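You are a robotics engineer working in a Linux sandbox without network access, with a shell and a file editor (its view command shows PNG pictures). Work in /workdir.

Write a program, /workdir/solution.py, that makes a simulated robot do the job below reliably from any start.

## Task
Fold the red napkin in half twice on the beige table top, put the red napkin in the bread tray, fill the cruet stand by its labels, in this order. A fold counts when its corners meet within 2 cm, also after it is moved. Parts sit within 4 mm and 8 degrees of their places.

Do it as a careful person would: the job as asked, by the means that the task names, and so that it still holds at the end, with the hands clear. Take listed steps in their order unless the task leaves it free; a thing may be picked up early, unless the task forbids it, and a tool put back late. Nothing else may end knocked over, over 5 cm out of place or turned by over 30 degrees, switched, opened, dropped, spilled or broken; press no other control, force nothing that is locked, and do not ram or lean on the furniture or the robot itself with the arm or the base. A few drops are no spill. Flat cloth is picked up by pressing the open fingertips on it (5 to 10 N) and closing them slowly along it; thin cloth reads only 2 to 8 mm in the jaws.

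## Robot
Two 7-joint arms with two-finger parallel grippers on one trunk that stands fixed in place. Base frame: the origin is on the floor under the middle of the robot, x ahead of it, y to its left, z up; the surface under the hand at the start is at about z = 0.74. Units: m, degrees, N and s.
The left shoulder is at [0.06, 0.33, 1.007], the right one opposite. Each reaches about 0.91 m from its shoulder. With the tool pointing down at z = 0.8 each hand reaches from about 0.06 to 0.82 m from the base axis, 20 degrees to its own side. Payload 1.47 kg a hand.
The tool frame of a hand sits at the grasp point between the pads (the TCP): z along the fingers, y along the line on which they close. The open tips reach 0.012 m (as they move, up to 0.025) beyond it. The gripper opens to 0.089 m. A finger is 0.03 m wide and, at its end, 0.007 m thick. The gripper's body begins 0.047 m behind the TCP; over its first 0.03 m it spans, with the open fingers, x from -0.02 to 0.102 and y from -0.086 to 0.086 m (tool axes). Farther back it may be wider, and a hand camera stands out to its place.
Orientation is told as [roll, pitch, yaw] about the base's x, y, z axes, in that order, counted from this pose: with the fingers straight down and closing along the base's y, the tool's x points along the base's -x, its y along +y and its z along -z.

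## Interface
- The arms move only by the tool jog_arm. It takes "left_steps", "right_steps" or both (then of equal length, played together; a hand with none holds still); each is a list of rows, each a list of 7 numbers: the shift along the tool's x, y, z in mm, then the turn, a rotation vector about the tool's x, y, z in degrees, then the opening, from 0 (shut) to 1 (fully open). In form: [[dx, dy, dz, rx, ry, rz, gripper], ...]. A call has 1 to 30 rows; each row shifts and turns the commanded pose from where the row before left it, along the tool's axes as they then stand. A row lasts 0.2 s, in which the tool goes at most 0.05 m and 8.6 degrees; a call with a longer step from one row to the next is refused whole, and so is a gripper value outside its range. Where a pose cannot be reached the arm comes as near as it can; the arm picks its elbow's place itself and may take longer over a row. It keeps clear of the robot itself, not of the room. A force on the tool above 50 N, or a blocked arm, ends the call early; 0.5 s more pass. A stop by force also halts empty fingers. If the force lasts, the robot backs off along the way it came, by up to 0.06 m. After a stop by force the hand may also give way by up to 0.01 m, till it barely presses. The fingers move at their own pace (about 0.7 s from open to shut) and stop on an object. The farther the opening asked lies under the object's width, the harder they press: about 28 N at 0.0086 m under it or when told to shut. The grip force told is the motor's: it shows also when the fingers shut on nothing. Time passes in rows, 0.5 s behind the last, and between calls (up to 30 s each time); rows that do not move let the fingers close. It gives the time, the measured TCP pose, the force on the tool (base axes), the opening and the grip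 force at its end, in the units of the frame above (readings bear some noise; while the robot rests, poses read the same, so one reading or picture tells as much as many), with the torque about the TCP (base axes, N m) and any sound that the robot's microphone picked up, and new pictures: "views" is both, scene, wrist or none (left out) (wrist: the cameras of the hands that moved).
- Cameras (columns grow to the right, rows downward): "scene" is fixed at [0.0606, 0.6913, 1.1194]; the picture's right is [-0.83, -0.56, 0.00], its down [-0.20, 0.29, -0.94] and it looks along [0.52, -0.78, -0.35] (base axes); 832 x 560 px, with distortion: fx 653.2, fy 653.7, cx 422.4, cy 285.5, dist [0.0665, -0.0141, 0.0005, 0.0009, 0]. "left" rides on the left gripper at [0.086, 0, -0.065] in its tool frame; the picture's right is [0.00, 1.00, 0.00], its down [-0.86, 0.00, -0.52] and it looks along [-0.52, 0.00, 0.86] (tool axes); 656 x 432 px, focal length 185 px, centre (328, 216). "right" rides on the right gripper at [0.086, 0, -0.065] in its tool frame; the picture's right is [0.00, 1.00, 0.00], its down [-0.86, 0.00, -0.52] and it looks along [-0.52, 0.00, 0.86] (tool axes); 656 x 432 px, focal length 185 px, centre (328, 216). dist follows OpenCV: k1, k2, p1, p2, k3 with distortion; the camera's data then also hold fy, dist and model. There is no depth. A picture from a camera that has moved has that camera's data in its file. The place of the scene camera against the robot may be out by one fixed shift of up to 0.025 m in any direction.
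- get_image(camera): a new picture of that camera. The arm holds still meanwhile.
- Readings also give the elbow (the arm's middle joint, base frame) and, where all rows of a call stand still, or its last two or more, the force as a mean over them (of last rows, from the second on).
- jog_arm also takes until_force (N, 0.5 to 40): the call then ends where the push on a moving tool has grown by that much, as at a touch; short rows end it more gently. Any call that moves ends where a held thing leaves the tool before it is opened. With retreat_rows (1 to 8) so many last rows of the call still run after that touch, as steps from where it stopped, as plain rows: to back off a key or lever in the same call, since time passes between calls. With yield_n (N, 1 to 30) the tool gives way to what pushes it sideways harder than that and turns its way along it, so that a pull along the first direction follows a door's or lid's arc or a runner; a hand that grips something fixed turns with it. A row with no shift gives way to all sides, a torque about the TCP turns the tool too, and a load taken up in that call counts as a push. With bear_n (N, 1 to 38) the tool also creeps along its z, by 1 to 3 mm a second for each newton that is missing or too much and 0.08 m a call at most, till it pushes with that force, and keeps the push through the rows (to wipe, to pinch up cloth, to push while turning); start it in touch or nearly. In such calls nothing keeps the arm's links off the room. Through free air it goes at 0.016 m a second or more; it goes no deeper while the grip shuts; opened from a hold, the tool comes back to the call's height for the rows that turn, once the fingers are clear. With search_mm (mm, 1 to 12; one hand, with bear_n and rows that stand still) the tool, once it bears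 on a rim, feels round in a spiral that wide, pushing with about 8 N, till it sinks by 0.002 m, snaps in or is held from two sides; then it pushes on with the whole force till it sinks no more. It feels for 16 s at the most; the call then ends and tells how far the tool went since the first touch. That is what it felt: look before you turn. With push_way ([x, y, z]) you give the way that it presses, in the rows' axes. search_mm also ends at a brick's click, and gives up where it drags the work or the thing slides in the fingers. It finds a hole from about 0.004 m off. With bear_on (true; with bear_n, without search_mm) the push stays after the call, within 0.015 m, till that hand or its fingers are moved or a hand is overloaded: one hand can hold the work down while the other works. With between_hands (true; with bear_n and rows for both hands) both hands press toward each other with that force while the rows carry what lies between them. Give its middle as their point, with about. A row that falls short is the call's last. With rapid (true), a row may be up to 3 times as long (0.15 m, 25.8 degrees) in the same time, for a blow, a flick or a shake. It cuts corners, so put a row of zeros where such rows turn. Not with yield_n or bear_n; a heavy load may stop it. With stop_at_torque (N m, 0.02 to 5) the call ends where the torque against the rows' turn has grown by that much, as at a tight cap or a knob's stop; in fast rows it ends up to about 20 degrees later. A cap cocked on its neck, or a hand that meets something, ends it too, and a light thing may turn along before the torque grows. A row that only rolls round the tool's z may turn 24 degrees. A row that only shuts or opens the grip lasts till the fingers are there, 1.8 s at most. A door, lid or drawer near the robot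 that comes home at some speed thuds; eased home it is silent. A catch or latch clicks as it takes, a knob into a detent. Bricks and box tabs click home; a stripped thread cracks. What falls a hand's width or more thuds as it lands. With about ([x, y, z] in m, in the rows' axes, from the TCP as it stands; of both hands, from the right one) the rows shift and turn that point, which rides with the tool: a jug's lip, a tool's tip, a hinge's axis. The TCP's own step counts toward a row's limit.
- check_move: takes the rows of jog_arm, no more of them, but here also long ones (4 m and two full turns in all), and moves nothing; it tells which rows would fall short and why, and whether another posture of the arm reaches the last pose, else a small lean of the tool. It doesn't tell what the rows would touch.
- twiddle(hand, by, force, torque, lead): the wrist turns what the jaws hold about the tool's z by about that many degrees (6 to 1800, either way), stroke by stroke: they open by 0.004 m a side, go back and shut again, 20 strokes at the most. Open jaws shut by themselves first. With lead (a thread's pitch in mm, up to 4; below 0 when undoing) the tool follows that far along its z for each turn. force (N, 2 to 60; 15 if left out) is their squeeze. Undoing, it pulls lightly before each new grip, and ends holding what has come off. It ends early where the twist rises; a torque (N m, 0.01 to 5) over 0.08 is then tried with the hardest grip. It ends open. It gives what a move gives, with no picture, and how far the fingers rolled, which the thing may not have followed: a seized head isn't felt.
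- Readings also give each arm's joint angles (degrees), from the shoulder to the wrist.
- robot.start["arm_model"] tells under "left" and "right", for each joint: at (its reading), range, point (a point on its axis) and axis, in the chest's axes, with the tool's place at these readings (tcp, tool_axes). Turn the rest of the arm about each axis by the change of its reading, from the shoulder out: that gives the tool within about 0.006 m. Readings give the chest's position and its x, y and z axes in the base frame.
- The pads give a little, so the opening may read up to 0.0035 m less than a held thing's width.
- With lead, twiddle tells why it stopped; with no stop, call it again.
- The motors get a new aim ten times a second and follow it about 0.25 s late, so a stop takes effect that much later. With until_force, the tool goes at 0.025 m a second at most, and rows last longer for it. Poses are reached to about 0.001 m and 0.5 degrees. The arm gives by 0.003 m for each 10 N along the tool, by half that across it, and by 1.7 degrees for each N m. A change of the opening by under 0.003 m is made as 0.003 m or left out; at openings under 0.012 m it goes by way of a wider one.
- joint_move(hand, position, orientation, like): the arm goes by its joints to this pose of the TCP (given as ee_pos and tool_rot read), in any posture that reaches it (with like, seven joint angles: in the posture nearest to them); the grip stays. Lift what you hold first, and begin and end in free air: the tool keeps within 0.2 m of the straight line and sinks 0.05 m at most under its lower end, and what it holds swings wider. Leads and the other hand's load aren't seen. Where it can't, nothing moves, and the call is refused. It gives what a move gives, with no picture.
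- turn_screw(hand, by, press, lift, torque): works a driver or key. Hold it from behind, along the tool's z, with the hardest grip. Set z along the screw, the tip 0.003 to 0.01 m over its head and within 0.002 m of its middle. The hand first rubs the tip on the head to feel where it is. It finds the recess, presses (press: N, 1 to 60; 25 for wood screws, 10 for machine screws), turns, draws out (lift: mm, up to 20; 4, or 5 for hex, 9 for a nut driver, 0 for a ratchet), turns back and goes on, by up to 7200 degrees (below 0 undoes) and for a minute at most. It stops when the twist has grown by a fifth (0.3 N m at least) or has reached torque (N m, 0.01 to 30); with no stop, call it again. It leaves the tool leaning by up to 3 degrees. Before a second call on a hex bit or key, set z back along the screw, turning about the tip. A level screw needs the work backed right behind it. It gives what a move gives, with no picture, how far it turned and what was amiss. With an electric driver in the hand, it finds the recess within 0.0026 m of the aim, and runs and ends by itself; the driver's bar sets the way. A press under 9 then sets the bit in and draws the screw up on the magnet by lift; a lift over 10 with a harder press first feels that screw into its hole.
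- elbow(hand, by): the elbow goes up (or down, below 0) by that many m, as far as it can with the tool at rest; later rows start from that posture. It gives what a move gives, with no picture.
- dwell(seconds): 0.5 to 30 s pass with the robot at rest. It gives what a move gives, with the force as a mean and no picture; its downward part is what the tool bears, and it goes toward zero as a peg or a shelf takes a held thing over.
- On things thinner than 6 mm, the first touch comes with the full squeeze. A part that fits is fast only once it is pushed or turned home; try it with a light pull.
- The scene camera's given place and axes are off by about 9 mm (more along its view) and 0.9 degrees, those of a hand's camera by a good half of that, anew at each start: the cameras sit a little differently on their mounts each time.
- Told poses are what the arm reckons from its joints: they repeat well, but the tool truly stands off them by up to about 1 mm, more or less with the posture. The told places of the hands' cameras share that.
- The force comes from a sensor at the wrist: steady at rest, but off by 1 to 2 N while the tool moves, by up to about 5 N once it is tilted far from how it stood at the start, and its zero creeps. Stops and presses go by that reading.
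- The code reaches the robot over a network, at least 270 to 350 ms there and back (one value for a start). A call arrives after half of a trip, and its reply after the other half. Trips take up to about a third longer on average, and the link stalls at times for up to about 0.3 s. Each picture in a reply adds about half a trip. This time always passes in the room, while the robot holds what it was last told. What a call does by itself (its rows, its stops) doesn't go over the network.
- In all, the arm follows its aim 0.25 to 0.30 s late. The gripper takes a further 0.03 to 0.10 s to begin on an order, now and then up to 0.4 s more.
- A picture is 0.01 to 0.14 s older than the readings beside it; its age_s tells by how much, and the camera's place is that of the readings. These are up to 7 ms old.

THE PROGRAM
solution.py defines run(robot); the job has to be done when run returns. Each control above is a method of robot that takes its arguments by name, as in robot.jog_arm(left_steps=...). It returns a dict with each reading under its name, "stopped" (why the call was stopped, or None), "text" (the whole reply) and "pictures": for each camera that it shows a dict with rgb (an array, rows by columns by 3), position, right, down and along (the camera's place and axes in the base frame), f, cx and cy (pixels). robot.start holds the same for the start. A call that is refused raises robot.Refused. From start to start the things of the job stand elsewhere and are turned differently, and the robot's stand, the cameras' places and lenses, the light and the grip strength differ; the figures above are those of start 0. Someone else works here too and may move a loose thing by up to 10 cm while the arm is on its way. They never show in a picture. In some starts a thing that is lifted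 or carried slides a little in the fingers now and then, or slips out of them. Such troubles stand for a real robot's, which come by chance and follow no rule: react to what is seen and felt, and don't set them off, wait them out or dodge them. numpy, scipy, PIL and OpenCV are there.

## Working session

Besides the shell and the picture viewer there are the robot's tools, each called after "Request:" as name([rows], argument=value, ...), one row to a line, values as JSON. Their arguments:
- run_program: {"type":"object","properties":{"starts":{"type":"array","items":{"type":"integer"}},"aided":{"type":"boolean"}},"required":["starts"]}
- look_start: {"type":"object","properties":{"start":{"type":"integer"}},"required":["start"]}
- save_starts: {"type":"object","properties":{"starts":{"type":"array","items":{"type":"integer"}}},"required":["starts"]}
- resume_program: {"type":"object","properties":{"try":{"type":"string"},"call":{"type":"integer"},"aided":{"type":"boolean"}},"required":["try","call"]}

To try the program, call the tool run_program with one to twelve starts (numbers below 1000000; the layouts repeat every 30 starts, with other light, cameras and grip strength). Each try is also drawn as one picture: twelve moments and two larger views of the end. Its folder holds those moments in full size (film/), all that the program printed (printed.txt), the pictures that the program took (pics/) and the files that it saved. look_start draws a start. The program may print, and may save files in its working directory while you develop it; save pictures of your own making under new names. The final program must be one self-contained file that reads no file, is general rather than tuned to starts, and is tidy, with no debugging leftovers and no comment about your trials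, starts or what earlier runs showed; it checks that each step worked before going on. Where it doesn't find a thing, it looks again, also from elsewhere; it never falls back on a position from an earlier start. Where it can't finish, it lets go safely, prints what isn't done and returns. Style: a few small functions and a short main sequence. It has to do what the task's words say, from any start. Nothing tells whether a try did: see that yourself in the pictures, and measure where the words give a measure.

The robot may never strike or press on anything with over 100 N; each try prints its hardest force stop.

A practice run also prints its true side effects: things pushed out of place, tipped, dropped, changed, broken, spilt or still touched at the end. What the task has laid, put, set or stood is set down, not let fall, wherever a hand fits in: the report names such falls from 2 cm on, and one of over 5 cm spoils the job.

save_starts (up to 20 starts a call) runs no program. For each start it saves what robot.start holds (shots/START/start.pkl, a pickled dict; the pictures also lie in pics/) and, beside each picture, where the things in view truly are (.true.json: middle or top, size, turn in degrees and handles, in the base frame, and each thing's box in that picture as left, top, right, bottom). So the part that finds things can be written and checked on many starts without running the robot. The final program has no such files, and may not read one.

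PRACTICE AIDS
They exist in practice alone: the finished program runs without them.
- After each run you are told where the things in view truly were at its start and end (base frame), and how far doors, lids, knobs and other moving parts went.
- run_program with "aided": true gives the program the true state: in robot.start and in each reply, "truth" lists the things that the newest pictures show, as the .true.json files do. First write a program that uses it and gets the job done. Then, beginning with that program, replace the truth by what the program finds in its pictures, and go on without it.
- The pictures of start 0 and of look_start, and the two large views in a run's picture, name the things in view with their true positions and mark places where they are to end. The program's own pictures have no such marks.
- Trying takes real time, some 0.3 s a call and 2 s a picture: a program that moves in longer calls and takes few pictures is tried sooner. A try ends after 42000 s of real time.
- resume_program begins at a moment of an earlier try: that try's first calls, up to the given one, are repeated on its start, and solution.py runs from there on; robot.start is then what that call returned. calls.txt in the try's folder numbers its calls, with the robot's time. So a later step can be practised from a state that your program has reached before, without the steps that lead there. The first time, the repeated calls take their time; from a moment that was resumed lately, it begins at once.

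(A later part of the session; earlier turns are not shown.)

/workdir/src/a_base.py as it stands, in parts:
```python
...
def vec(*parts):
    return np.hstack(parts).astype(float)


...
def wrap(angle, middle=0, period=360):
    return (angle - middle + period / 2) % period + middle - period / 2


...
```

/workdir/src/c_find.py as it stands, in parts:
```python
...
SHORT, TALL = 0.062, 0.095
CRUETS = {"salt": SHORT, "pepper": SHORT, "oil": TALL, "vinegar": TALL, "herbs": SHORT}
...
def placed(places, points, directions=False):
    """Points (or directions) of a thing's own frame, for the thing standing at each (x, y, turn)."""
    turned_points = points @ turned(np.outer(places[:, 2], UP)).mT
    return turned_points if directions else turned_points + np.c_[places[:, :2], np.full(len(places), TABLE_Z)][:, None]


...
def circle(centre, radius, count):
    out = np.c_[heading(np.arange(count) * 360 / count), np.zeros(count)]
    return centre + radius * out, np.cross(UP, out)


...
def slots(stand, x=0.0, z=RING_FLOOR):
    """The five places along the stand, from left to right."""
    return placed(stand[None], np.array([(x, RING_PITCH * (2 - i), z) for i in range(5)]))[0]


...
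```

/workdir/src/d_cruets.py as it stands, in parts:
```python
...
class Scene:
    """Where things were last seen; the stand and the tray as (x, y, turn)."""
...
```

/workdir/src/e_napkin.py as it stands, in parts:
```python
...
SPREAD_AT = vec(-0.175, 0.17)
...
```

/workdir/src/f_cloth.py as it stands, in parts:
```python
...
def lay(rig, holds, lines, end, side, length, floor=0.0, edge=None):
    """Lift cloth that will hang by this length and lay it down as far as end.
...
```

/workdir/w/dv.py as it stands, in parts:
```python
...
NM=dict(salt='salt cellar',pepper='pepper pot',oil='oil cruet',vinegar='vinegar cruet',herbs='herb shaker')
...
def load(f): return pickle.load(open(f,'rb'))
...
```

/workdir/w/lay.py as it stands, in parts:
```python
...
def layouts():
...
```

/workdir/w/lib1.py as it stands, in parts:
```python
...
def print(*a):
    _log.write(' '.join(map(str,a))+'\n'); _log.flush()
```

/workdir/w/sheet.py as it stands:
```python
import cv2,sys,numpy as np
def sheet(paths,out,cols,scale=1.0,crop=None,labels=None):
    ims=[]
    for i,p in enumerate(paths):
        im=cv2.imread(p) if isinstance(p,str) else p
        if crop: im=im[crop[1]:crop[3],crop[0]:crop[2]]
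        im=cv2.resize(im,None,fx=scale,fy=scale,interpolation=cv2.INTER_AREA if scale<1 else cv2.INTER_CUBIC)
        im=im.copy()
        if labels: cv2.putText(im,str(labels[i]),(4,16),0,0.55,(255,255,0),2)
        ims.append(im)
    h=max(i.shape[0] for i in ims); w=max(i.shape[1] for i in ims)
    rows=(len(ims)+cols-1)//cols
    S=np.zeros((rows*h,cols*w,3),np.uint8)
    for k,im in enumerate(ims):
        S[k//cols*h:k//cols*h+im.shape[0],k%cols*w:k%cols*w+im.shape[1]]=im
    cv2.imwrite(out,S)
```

```bash
cd /workdir; cat src/dev.py w/x1.py; echo ------; cat w/dv.py; echo -----; cat w/v7.py; echo ----; cat w/lay.py; echo ---; cat w/q1.py; cat w/sum.py
```

```text
# ================================================================ DEV
import os, re, pickle, time, traceback
np.set_printoptions(precision=3, suppress=True, linewidth=170)
START = int(re.findall(r'start(\d+)', os.getcwd())[-1]) if 'start' in os.getcwd() else -1
TRUTH = {}
_log = open('log.txt', 'a') if START >= 0 else None
_t0 = time.time()
def log(*a):
    if _log: _log.write(' '.join(map(str, a)) + '\n'); _log.flush()
class Spy:
    def __init__(s, robot):
        s.r = robot; s.start = robot.start; s.Refused = robot.Refused; s.n = 0; s.calls = 0; s.last = robot.start; s.tag = ''; s.take(robot.start); s.rig = None
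    def take(s, o):
        tr = o.get('truth')
        if tr:
            for t in (tr['things'] if isinstance(tr, dict) else tr): TRUTH[t['name']] = t
        if 'left_ee_pos' in o: s.last = o
    def __getattr__(s, name):
        def f(**kw):
            s.calls += 1
            try: o = getattr(s.r, name)(**kw)
            except s.Refused as e:
                log('REFUSED', name, str(e)[:200]); raise
            s.take(o)
            if o.get('stopped'): log(f'  #{s.calls} t{o.get("time")} STOP', o['stopped'][:90])
            if name != 'get_image':
                m = re.findall(r'(?:sound|heard|thud|click)[^\n]*', o.get('text', ''))
                if m: log(f'  #{s.calls} SOUND', m)
            for h, p in (o.get('pictures') or {}).items():
                pickle.dump(dict(pic=p, truth=dict(TRUTH), last={k: v for k, v in s.last.items() if k not in ('pictures', 'arm_model')},
                                 shift=s.rig.shifts.get(h) if s.rig else None), open(f'shot_{s.calls:03d}_{h}_{s.tag}.pkl', 'wb'))
            return o
        return f
def say(rig, hand, tag=''):
    o = rig.reading
    log(f"#{rig.robot.calls} t{o['time']} wall{time.time()-_t0:.0f} {tag} {hand}", rig.pose(hand), 'q', rig.joints(hand).round(), 'F', o[hand + '_wrist_force'], 'w', o[hand + '_grip_width'])
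def devrig(robot):
    spy = Spy(robot); rig = Rig(spy); spy.rig = rig; return rig
def nap(tag=''):
    n = TRUTH.get('red napkin')
    if n:
        c = np.array(n['own_corners']); d = np.sort([norm(a - b) for a, b in itertools.combinations(c, 2)])
        log('  NAP', tag, n['own_corners'], 'top', n['top_z'], 'mm', (1000 * d).round().astype(int))
def peek(rig, tag, *cams):
    rig.robot.tag = tag
    for c in cams: rig.picture(c)
    for h in HANDS: say(rig, h, tag)
    if cams: nap(tag)
def dev_start(rig):
    """table from truth, calibration, hands to the look pose"""
    rig.robot.tag = 'cal'
    pics = {h: [rig.robot.start['pictures'][h]] if 'pictures' in rig.robot.start and h in rig.robot.start['pictures'] else [] for h in HANDS}
    rig.travel('left', vec(.40, .22, 1.1, 90, 0, 0)); pics['left'].append(rig.picture('left'))
    T = vec(TRUTH['beige table top']['top'][:2]); mid = T + SPREAD_AT
    rig.rest('right')
    for h, s in zip(HANDS, (1, -1)):
        rig.travel(h, vec(mid + (0, .1 * s), 1.03, 90 * s, 0, 0)); pics[h].append(rig.picture(h))
        rig.shifts[h] = calibrate(pics[h], rig.pose(h)[:3], rig.tool(h)); log('shift', h, rig.shifts[h])
    pickle.dump((T, rig.shifts), open(f'/workdir/w/state_{START}.pkl', 'wb'))
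    return T
def dev_resume(rig):
    T, rig.shifts = pickle.load(open(f'/workdir/w/state_{START}.pkl', 'rb')); return T
ROUNDS = 11
TRY = int(re.findall(r'runs/(\d+)', os.getcwd())[-1]) if 'runs' in os.getcwd() else 0
NM = dict(salt='salt cellar', pepper='pepper pot', oil='oil cruet', vinegar='vinegar cruet', herbs='herb shaker')
def true_scene(T):
    tr = TRUTH['bread tray']; st = vec(TRUTH['cruet stand']['centre'][:2])
    return Scene(T, vec(st + (.009, 0), 0), vec(tr['centre'][:2], wrap(tr['yaw'], 0, 90)), {n: vec(TRUTH[NM[n]]['centre'][:2]) for n in NM if NM[n] in TRUTH})
def look(rig, scene, tag):
    rig.robot.tag = 'look' + tag; n = look_at_napkin(rig, scene.table + SPREAD_AT); rig.picture('scene')
    log('ROUND', tag, 'call', rig.robot.calls, 'area', round(n.area, 3), side_lengths(n.corners()), n.corners().round(3).tolist()); nap(); return n
NM=dict(salt='salt cellar',pepper='pepper pot',oil='oil cruet',vinegar='vinegar cruet',herbs='herb shaker')
def tpos(n): return vec(TRUTH[NM[n]]['centre'][:2])
def tinfo(n): t=TRUTH[NM[n]]; return t['centre'],t['tilt'],t['foot_top_z']
SURVEY={'left':[(-.12,.13,1.02,90,0,15),(.0,-.03,1.0,90,0,15),(-.08,.18,1.02,0,15,0)],'right':[(-.12,-.15,1.02,-90,0,-15),(.0,-.04,1.0,-90,0,-15),(-.08,-.18,1.02,0,15,0)]}
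def carry(rig,sc,n,tg,in_stand):
    spy=rig.robot
    src=vec(tpos(n),TABLE_Z); m,h,tilt=best_hand(rig,sc,n,src,tg,in_stand); arm=rig.arms[h]
    rig.rest([x for x in HANDS if x!=h][0])
    for k in range(3):
        src=vec(tpos(n),TABLE_Z); sc.cruets[n]=src[:2]
        m1,pose,q=best_hold(arm,src,tilt,WIDE,sc.obstacles(n),rig.joints(h)); log(n,h,tilt,'merit',round(m,3),round(m1,3),'q',q.round())
        if rig.swing_to(h,q): return False
        say(rig,h,'over'); spy.tag=n+'-over'; rig.look(h)
        if norm(tpos(n)-src[:2])<.003: break
        log('MOVED',src,tpos(n))
    rig.move({h:dict(to=vec(pose[:2],TABLE_Z+CRUETS[n]+.045,pose[3:]),opening=WIDE)}); spy.tag=n+'-low'; rig.look(h)
    if norm(tpos(n)-src[:2])>.003: log('MOVED LATE',src,tpos(n)); rig.move({h:dict(z=CARRY_Z)}); return False
    if rig.move({h:dict(to=pose)},until_force=4): say(rig,h,'touch'); rig.move({h:dict(z=CARRY_Z)}); return False
    rig.move({h:dict(opening=0)}); say(rig,h,'grip'); spy.tag=n+'-grip'; rig.look(h); log(tinfo(n))
    st=rig.move({h:dict(z=CARRY_Z)},step=.025); spy.tag=n+'-held'; rig.look(h); say(rig,h,'held'); log(tinfo(n))
    if st or rig.width(h)<.02: log('LOST'); rig.move({h:dict(opening=OPEN)}); return False
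    m2,pose,q=best_hold(arm,tg,tilt,LOOSE,sc.obstacles(n,'stand'),rig.joints(h)); log('place merit',round(m2,3),'q',q.round())
    st=rig.swing_to(h,q); spy.tag=n+'-above'; rig.look(h); log(tinfo(n))
    if st or rig.width(h)<.02: log('LOST'); rig.move({h:dict(opening=OPEN)}); return False
    st=rig.move({h:dict(to=pose+(0,0,.04,0,0,0))},step=.025); spy.tag=n+'-hover'; rig.look(h); say(rig,h,'hover'); log(tinfo(n),tg)
    pose[:2]+=rig.pose(h)[:2]-tpos(n)-(pose[:2]-tg[:2])+(heading(START*77+len(n)*50)*[0,.002,.003,.004][START%4] if in_stand else 0)
    rig.move({h:dict(to=pose+(0,0,.033,0,0,0))})
    rig.move({h:dict(to=pose-(0,0,.008,0,0,0))},until_force=3,step=.003); say(rig,h,'down'); log('dz',round(rig.pose(h)[2]-pose[2],4))
    if rig.pose(h)[2]-pose[2]>.01:
        rig.move({h:dict(rows=3)},bear_n=6,search_mm=6,push_way=(rig.tool(h).T@(0,0,-1)).tolist()); say(rig,h,'search'); log(rig.reading['text'][:300]); log('dz',round(rig.pose(h)[2]-pose[2],4))
    rig.move({h:dict(opening=LOOSE)}); rig.move({h:[dict(z=CARRY_Z),dict(opening=OPEN)]},step=.025); spy.tag=n+'-done'; rig.look(h); log('END',n,tinfo(n),'err',(tpos(n)-tg[:2]).round(4))
    sc.cruets[n]=tpos(n); return True
def run(robot):
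    rig=devrig(robot); spy=rig.robot
    try:
        rig.travel('left',vec(.40,.22,1.1,-90,0,0)); say(rig,'left'); spy.tag='first'; rig.look('left')
        T=vec(TRUTH['beige table top']['top'][:2]); F=furniture(T)
        rig.rest('right'); say(rig,'right','rest'); spy.tag='survey'
        for h in HANDS:
            for p in SURVEY[h]: rig.travel(h,vec(p)+vec(T,0,0,0,0),F); rig.look(h); say(rig,h,'survey')
            rig.rest(h)
        tr=TRUTH['bread tray']; st=vec(TRUTH['cruet stand']['centre'][:2])
        sc=Scene(T,vec(st,0),vec(tr['centre'][:2],tr['yaw']),{n:tpos(n) for n in NM})
        for i,n in enumerate(CRUETS):
            for k in range(2):
                st=vec(TRUTH['cruet stand']['centre'][:2]); tg=vec(st+(.009,.1-.05*i),TABLE_Z+PLATE)
                if TRUTH[NM[n]]['tilt']>10: break
                if best_hand(rig,sc,n,vec(tpos(n),TABLE_Z),tg,True)[0]<-.02: log('NO PLAN',n); break
                if carry(rig,sc,n,tg,True): break
        for h in HANDS: rig.rest(h)
    except Exception: log(traceback.format_exc())
------
import sys,glob,pickle,re,time;sys.path.insert(0,'/workdir/w')
import os
SRC=[f for f in sorted(glob.glob('/workdir/src/[a-h]_*.py'))]
exec(''.join(open(f).read() for f in SRC))
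from sheet import sheet
np.set_printoptions(precision=3,suppress=True,linewidth=200)
NM=dict(salt='salt cellar',pepper='pepper pot',oil='oil cruet',vinegar='vinegar cruet',herbs='herb shaker')
C0=np.array([.086,0,-.065]); _a=np.radians(31.1); A0=np.array([[0,1,0],[-np.cos(_a),0,-np.sin(_a)],[-np.sin(_a),0,np.cos(_a)]]).T
def load(f): return pickle.load(open(f,'rb'))
def runs(pat): return sorted(glob.glob('/workdir/runs/'+pat),key=lambda r:[int(x) for x in re.findall(r'\d+',r)])
def frame(pic):
    v=View(pic); tool=v.axes@A0.T; return v.position-tool@C0,tool
def shift_of(run,h):
    f=f'{run}/shift_{h}.npy'
    if not os.path.exists(f):
        pics=[d['pic'] for d in map(load,sorted(glob.glob(f'{run}/shot_*_{h}_*.pkl'))) if d['last'][h+'_grip_width']>.088][:6]
        np.save(f,calibrate(pics,*frame(pics[-1])))
    return np.load(f)
def view_of(f):
    d=load(f); h=f.split('/')[-1].split('_')[2]; tcp,tool=frame(d['pic']); w=d['last'][h+'_grip_width']
    v=View(d['pic'],d['shift'] if d.get('shift') is not None and np.any(d['shift']) else shift_of(os.path.dirname(f),h)).hide_fingers(tcp,tool,w); v.truth=d['truth']; v.T=vec(v.truth['beige table top']['top'][:2]); v.balance(v.T); v.last=d['last']; v.hand=h; v.tcp=tcp; v.tool=tool; v.name=f.split('start')[-1].replace('/shot','')[:-4]; return v
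def views(run,pat): return [view_of(f) for f in sorted(glob.glob(f'{run}/shot_{pat}.pkl'))]
def plane(v,o,u,w,nu,nw):
    """image with rows along w, cols along u"""
    P=o+np.arange(nw)[:,None,None]*vec(w)+np.arange(nu)[None,:,None]*vec(u); return v.sample(v.rgb,P)[...,::-1].clip(0,255).astype(np.uint8).copy()
-----
exec(open('w/dv.py').read())
def cap_score(views, z, radius, margin):
    ring = circle(vec(0,0,0), 1, 12)[0]
    offsets = np.concatenate([(radius - margin) * ring, (radius + margin) * ring])
    def score(places):
        points = at_height(places, TABLE_Z + z)[:, None] + offsets
        seen = np.array([view.sees(points).all(1) for view in views])
        fits = np.array([view.sample(view.grey, points) @ np.repeat([1, -1], 12) / 12 for view in views])
        return (fits * seen).sum(0) / np.maximum(seen.sum(0), min(len(views), 2))
    return score
V=[(n,v) for run in runs('007*') for n in NM for tag in ('low',) for v in views(run,f'*{n}-{tag}')]
for H,zs,rs in ((SHORT,(.055,.057,.059,.061),(.0125,.0135,.0145)),(TALL,(.089,.091,.093),(.008,.009,.01))):
  for z in zs:
    for r in rs:
        E=[]
        for n,v in V:
            if CRUETS[n]!=H: continue
            g=vec(v.truth[NM[n]]['centre'][:2])
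            if norm(g-(v.tcp-v.tool[:,2]*0)[:2])>.04: continue
            b,s=search(cap_score([v],z,r,.0013),g+.001,(.012,.012),vec(.002,.002)); e=(b-g)*1000; E.append([e@unit(v.tool[:2,0]),e@v.tool[:2,1],s,v.hand=='left'])
        E=np.array(E); print(H,z,r,len(E),'L',E[E[:,3]==1,:3].mean(0).round(2),'R',E[E[:,3]==0,:3].mean(0).round(2),'sd',E[:,:3].std(0).round(2),'max',np.abs(E[:,:2]).max(0).round(1),'min s',E[:,2].min().round(2))
----
import json
def layouts():
    out={}
    for s in range(30):
        th={}
        for f in glob.glob(f'/workdir/shots/{s}/**/*.true.json',recursive=True):
            d=json.load(open(f))
            for t in (d['things'] if isinstance(d,dict) else d): th[t['name']]=t
        if th: out[s]=th
    return out
def scene_of(th):
    T=vec(th['beige table top']['top'][:2]); tr=th.get('bread tray'); st=th['cruet stand']['centre'][:2]
    return Scene(T,vec(st,0)+(.009,0,0),vec(tr['centre'][:2],wrap(tr['yaw'],0,90)),{n:vec(th[NM[n]]['centre'][:2]) for n in NM if NM[n] in th})
---
exec(open('w/dv.py').read())
import sys
ims=[];lab=[]
crop=[int(x) for x in sys.argv[3].split(',')] if sys.argv[3]!='-' else None
for pat in sys.argv[4:]:
  for f in sorted(glob.glob('runs/'+pat)):
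    im=pickle.load(open(f,'rb'))['pic']['rgb'][...,::-1]; ims.append(im); lab.append(f.split('start')[1].replace('shot_','')[:-4])
sheet(ims,'w/a.jpg',int(sys.argv[1]),float(sys.argv[2]),crop=crop,labels=lab)
import sys,re,glob
for run in sorted(glob.glob('/workdir/runs/'+sys.argv[1]),key=lambda r:[int(x) for x in re.findall(r'\d+',r)]):
    out=[];w=[]
    for l in open(run+'/log.txt'):
        if l.startswith('ROUND'):
            p=l.split(); out.append(f"\n R{p[1]} #{p[3]} a{p[5]}")
        elif l.startswith('pair'): p=l.split(); out.append(('H' if p[1]=='True' else 'S' if p[1]=='S' else 'T')+('flip' if p[2]=='True' else ''))
        elif l.startswith(('CHEW','VAR')): out.append(l.strip())
        elif ' pinched ' in l and 'NAP' not in l: out.append('w%.0f'%(1e4*float(l.split()[-1])))
        elif 'NAP' in l and 'mm' in l:
            m=[int(x) for x in re.findall(r'\d+',l.split('mm')[1])]; tag=l.split()[1]; tag='' if tag.startswith('[') else tag
            if tag in ('pinched',): continue
            if m[0]>250 and tag in ('','pull'): out.append(f'{tag}[{m[0]} {m[3]} d{m[4]}/{m[5]}]')
            elif m[1]<70 and m[2]>200: out.append(f'{tag}[{m[0]} {m[1]}]')
            elif m[5]<140: out.append(f'{tag}<{m[0]} {m[1]} {m[5]}>')
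        elif 'STOP' in l and 'as much as was asked' not in l: out.append('STOP:'+l.split('STOP')[1][10:80].strip())
        elif l.startswith(('SHORT','REFUSED','Failed','solution.Failed')) or 'Error' in l or 'Failed:' in l: out.append(l.strip()[:70])
    print(run.split('/')[-1],' '.join(out).replace('\n ',' |' if len(sys.argv)>2 else '\n '))
```

```bash
cd /workdir; cat w/x2.py; python3 w/lay.py
```

```text
ROUNDS = 9
def direct(rig,sc,n,hem,k):
    a=heading(wrap(bearing(hem)+90,0,180)); Ah,Ac,Bh,Bc=[n.corner(s*a+t*hem) for s in (1,-1) for t in (1,-1)]
    f=-a; hh,ch=HANDS if hem[1]>0 else HANDS[::-1]
    uA,uB=unit(Ac-Ah),unit(Bc-Bh); fA,fB=[left_of(u)*np.sign(left_of(u)@f) for u in (uA,uB)]; wA=norm(Ac-Ah)
    log('DIRECT',hh,Ah,Ac,Bh,Bc,f)
    def sp(h,ang,near): return wrap(ang,near,180)
    def pair(h,du,dv,dv2,htype,lean):
        sign=rig.arms[h].sign
        s0=sp(h,bearing(fA),0) if htype else sp(h,bearing(uA),90*sign)
        turn=wrap(bearing(uB)-bearing(uA))
        return (in_reach(rig.arms[h],vec(Ah+du*uA+dv*fA,PINCH_Z,s0,lean*uA)), vec(Bh+du*uB-dv2*fB,PINCH_Z+.008,s0+turn,lean*uB))
    if k==1: P={hh:pair(hh,.014,.024,.038,0,4),ch:pair(ch,wA-.014,.024,.038,0,-4)}
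    if k==2: P={hh:pair(hh,.024,-.003,0,1,0),ch:pair(ch,wA-.012,.024,.036,0,-12)}
    if k==3: P={'left':pair('left',wA/2,-.003,-.003,1,0)}; rig.rest('right')
    if not pinch(rig,{h:p[0] for h,p in P.items()},2,-fA if k==1 else vec(0,0)): return None
    def arc(h):
        s,e=rig.pose(h),P[h][1].copy(); s[3:]=P[h][0][3:]; R=norm(e[:2]-s[:2])/2; out=[]
        for t in (30,60,90,120,150,168):
            p=s+(1-np.cos(np.radians(t)))/2*(e-s); p[2]=PINCH_Z+.012+.75*R*np.sin(np.radians(t)); out.append(dict(to=in_reach(rig.arms[h],p),rows=2))
        return out+[dict(to=in_reach(rig.arms[h],e),rows=3)]
    rig.move({h:arc(h) for h in P},step=.03); peek(rig,'laid','scene',*P)
    rig.move({h:dict(opening=.04,rows=3) for h in P}); rig.move({h:dict(by=(0,0,.05),rows=3) for h in P}); peek(rig,'free','scene',*P)
    if k==1: smooth(rig,{h:in_reach(rig.arms[h],p[1]-vec(.03*fB,.004,0,0,0)) for h,p in P.items()},fB,.085)
    if k==2:
        rig.move({ch:dict(by=vec(.12*uB,.1))}); smooth(rig,{hh:in_reach(rig.arms[hh],P[hh][1]+vec(.035*uB-.02*fB,-.004,0,0,0))},-uB,.06)
    if k==3:
        p=P['left'][1]-vec(.022*fB,.004,0,0,0); rig.move({'left':[dict(to=p+(0,0,.04,0,0,0),opening=.035),dict(to=p,rows=3)]})
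        rig.move({'left':[dict(rows=5),dict(opening=.08,by=(0,0,-.007),rows=8)]},bear_n=7); rig.move({'left':dict(by=(0,0,.07))})
        rig.travel('right',vec(sc.table+SPREAD_AT-(0,.1),1.03,-90,0,0)) if not rig.move({'left':dict(to=vec(sc.table+SPREAD_AT+(0,.1),1.03))}) else 0
    peek(rig,'stroked','scene',*P)
    return fB
def cloth(rig,sc,ends):
    k=(0,1,2,3,1,1)[START//30%6]; log('VAR',k)
    for _ in range(2):
        hem=fold(rig,sc,ends,1,FOLD_LINE); n=look(rig,sc,'F1')
        if hem is not None: break
        ends=spread(rig,sc)
    if n.area>.62: return
    op=direct(rig,sc,n,hem,k) if k else second_fold(rig,sc,n,hem); n=look(rig,sc,'F2')
def run(robot):
    rig=devrig(robot); spy=rig.robot
    try:
        T=dev_start(rig); sc=true_scene(T)
        cloth(rig,sc,spread(rig,sc))
    except Exception: log(traceback.format_exc())
```

```bash
cd /workdir; cat > w/map.py <<'E'
exec(open('w/dv.py').read()); exec(open('w/lay.py').read())
L=layouts()
for s,th in L.items():
    miss=[k for k in ['beige table top','bread tray','cruet stand','red napkin']+list(NM.values()) if k not in th]
    if miss: print(s,miss)
print(L[0].keys()); print(L[0]['red napkin']); print(L[0]['bread tray']); print(L[0]['cruet stand']); print(L[0]['salt cellar'])
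E
python3 w/map.py; ls runs | sed 's/_start.*//' | sort | uniq -c | tr '\n' ' '; ls runs | grep 007; ls shots/0 shots/0/*
```

```text
1 ['cruet stand']
17 ['bread tray', 'cruet stand']
20 ['bread tray']
21 ['cruet stand']
23 ['cruet stand']
26 ['cruet stand']
27 ['beige table top', 'bread tray', 'cruet stand']
dict_keys(['red napkin', 'beige table top', 'set basket', 'salt cellar', 'pepper pot', 'oil cruet', 'vinegar cruet', 'herb shaker', 'bread tray', 'cruet stand'])
{'name': 'red napkin', 'centre': [0.484, 0.128, 0.76], 'corners': [[0.366, 0.164, 0.757], [0.544, 0.028, 0.756], [0.602, 0.083, 0.741], [0.49, 0.208, 0.752]], 'top_z': 0.807, 'own_corners': [[0.366, 0.164, 0.757], [0.454, 0.118, 0.741], [0.6, 0.097, 0.741], [0.422, 0.185, 0.765]], 'lies_open': 0.2, 'box': [270, 114, 360, 233]}
{'name': 'bread tray', 'centre': [0.433, -0.25, 0.757], 'size': [0.235, 0.235, 0.035], 'yaw': -89.0, 'tilt': 0, 'foot_top_z': [0.74, 0.775], 'box': [0, 74, 193, 224]}
{'name': 'cruet stand', 'centre': [0.712, -0.02, 0.752], 'size': [0.255, 0.07, 0.025], 'yaw': -90.0, 'tilt': 0, 'foot_top_z': [0.74, 0.765], 'box': [211, 256, 314, 282]}
{'name': 'salt cellar', 'centre': [0.845, -0.327, 0.771], 'size': [0.032, 0.032, 0.062], 'yaw': -75.0, 'tilt': 0, 'foot_top_z': [0.74, 0.802], 'box': [149, 296, 173, 321]}
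      1 003       6 004       1 005      10 006      12 007       4 008       6 009       1 010       1 011       6 012       1 013       1 014       2 015       1 016       1 017       6 018       1 019       1 020       1 021       1 022       1 023       1 024       6 025       6 026      12 027      12 028 007_start0
007_start1
007_start10
007_start12
007_start17
007_start19
007_start20
007_start22
007_start25
007_start26
007_start27
007_start5
shots/0/start.pkl

shots/0:
pics
start.pkl

shots/0/pics:
000_left.json
000_left.png
000_left.true.json
000_right.json
000_right.png
000_right.true.json
000_scene.json
000_scene.png
000_scene.true.json
```

```bash
cd /workdir; cat > w/lay.py <<'E'
import json
def layouts():
    out={}
    for s in range(30):
        th={}
        fs=sorted(glob.glob(f'/workdir/runs/007_start{s}/shot_*survey.pkl'))
        if fs: th.update(load(fs[-1])['truth'])
        for f in glob.glob(f'/workdir/shots/{s}/**/*.true.json',recursive=True):
            d=json.load(open(f))
            for t in (d['things'] if isinstance(d,dict) else d): th[t['name']]=t
        if 'cruet stand' not in th: th['cruet stand']=dict(centre=(vec(th['beige table top']['top'][:2])+(.052,.03)).tolist())
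        if th: out[s]=th
    return out
def scene_of(th):
    T=vec(th['beige table top']['top'][:2]); tr=th.get('bread tray'); st=th['cruet stand']['centre'][:2]
    return Scene(T,vec(st,0)+(.009,0,0),vec(tr['centre'][:2],wrap(tr['yaw'],0,90)),{n:vec(th[NM[n]]['centre'][:2]) for n in NM if NM[n] in th})
E
cat > w/map.py <<'E'
exec(open('w/dv.py').read()); exec(open('w/lay.py').read())
L=layouts(); ims=[]
COL=dict(salt=(200,200,200),pepper=(40,40,40),oil=(0,190,220),vinegar=(30,60,140),herbs=(40,160,40))
def draw(sc,th,extra=None):
    im=np.full((330,400,3),255,np.uint8); S=500
    def px(p): p=vec(p)[:2]-sc.table; return (int(200-p[1]*S),int(130-p[0]*S))
    cv2.rectangle(im,px(sc.table+(-.378,.359)),px(sc.table+(.25,-.359)),(150,190,210),1)
    cv2.rectangle(im,px(sc.table+(.123,.32)),px(sc.table+(.25,-.25)),(220,220,220),-1)
    cv2.polylines(im,[np.array([px(p) for p in placed(sc.tray[None],np.array([(a,b,0) for a,b in ((1,1),(1,-1),(-1,-1),(-1,1))])*.1175)[0]])],1,(60,100,160),1)
    for p in slots(sc.stand): cv2.circle(im,px(p),10,(90,90,90),1)
    if 'red napkin' in th: cv2.polylines(im,[np.array([px(p) for p in th['red napkin']['corners']])],1,(0,0,220),2)
    cv2.rectangle(im,px(sc.table+SPREAD_AT+.16),px(sc.table+SPREAD_AT-.16),(180,180,255),1)
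    for n,p in sc.cruets.items(): cv2.circle(im,px(p),8,COL[n],-1); cv2.circle(im,px(p),8,(0,0,0),2 if CRUETS[n]==TALL else 1)
    for n,p in (extra or []): cv2.circle(im,px(p),8,COL[n],1); cv2.line(im,px(p),px(sc.cruets[n]),(255,0,0),1)
    return im
if __name__=='__main__':
  lab=[]
  for s,th in L.items():
    sc=scene_of(th); ims.append(draw(sc,th)); lab.append(f'{s} T{sc.table.round(2)}')
  sheet(ims,'w/a.jpg',6,.8,labels=lab)
E
python3 w/map.py
```

```text
(no output)
```

View /workdir/w/a.jpg

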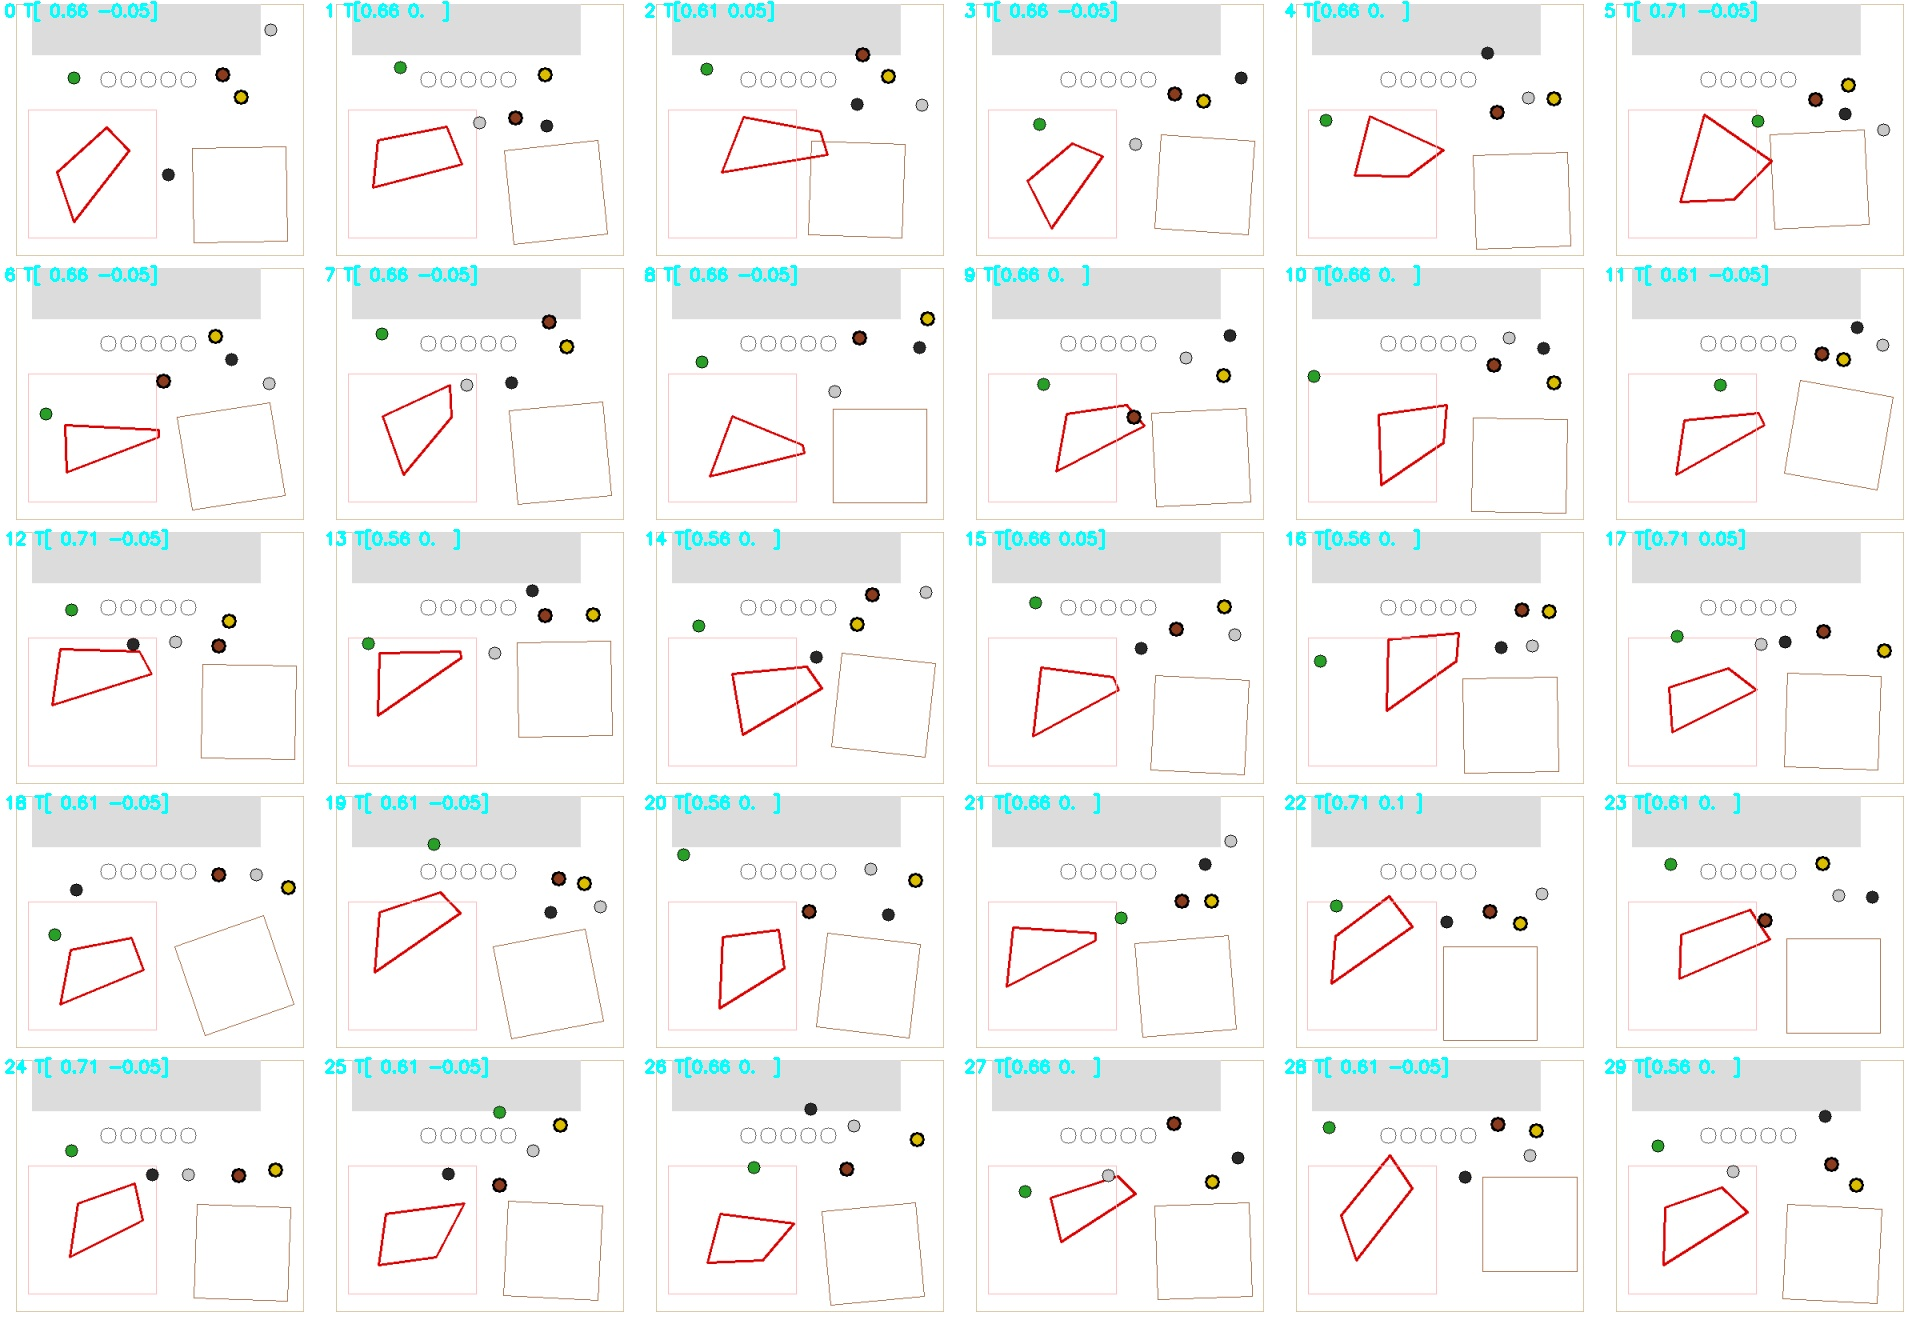

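```bash
cd /workdir; python3 w/q1.py 3 1 - '007_start26/shot_*survey.pkl' '007_start26/shot_*first.pkl' '007_start26/shot_*salt-over.pkl' '007_start26/shot_*salt-low.pkl'
```

```text
(no output)
```

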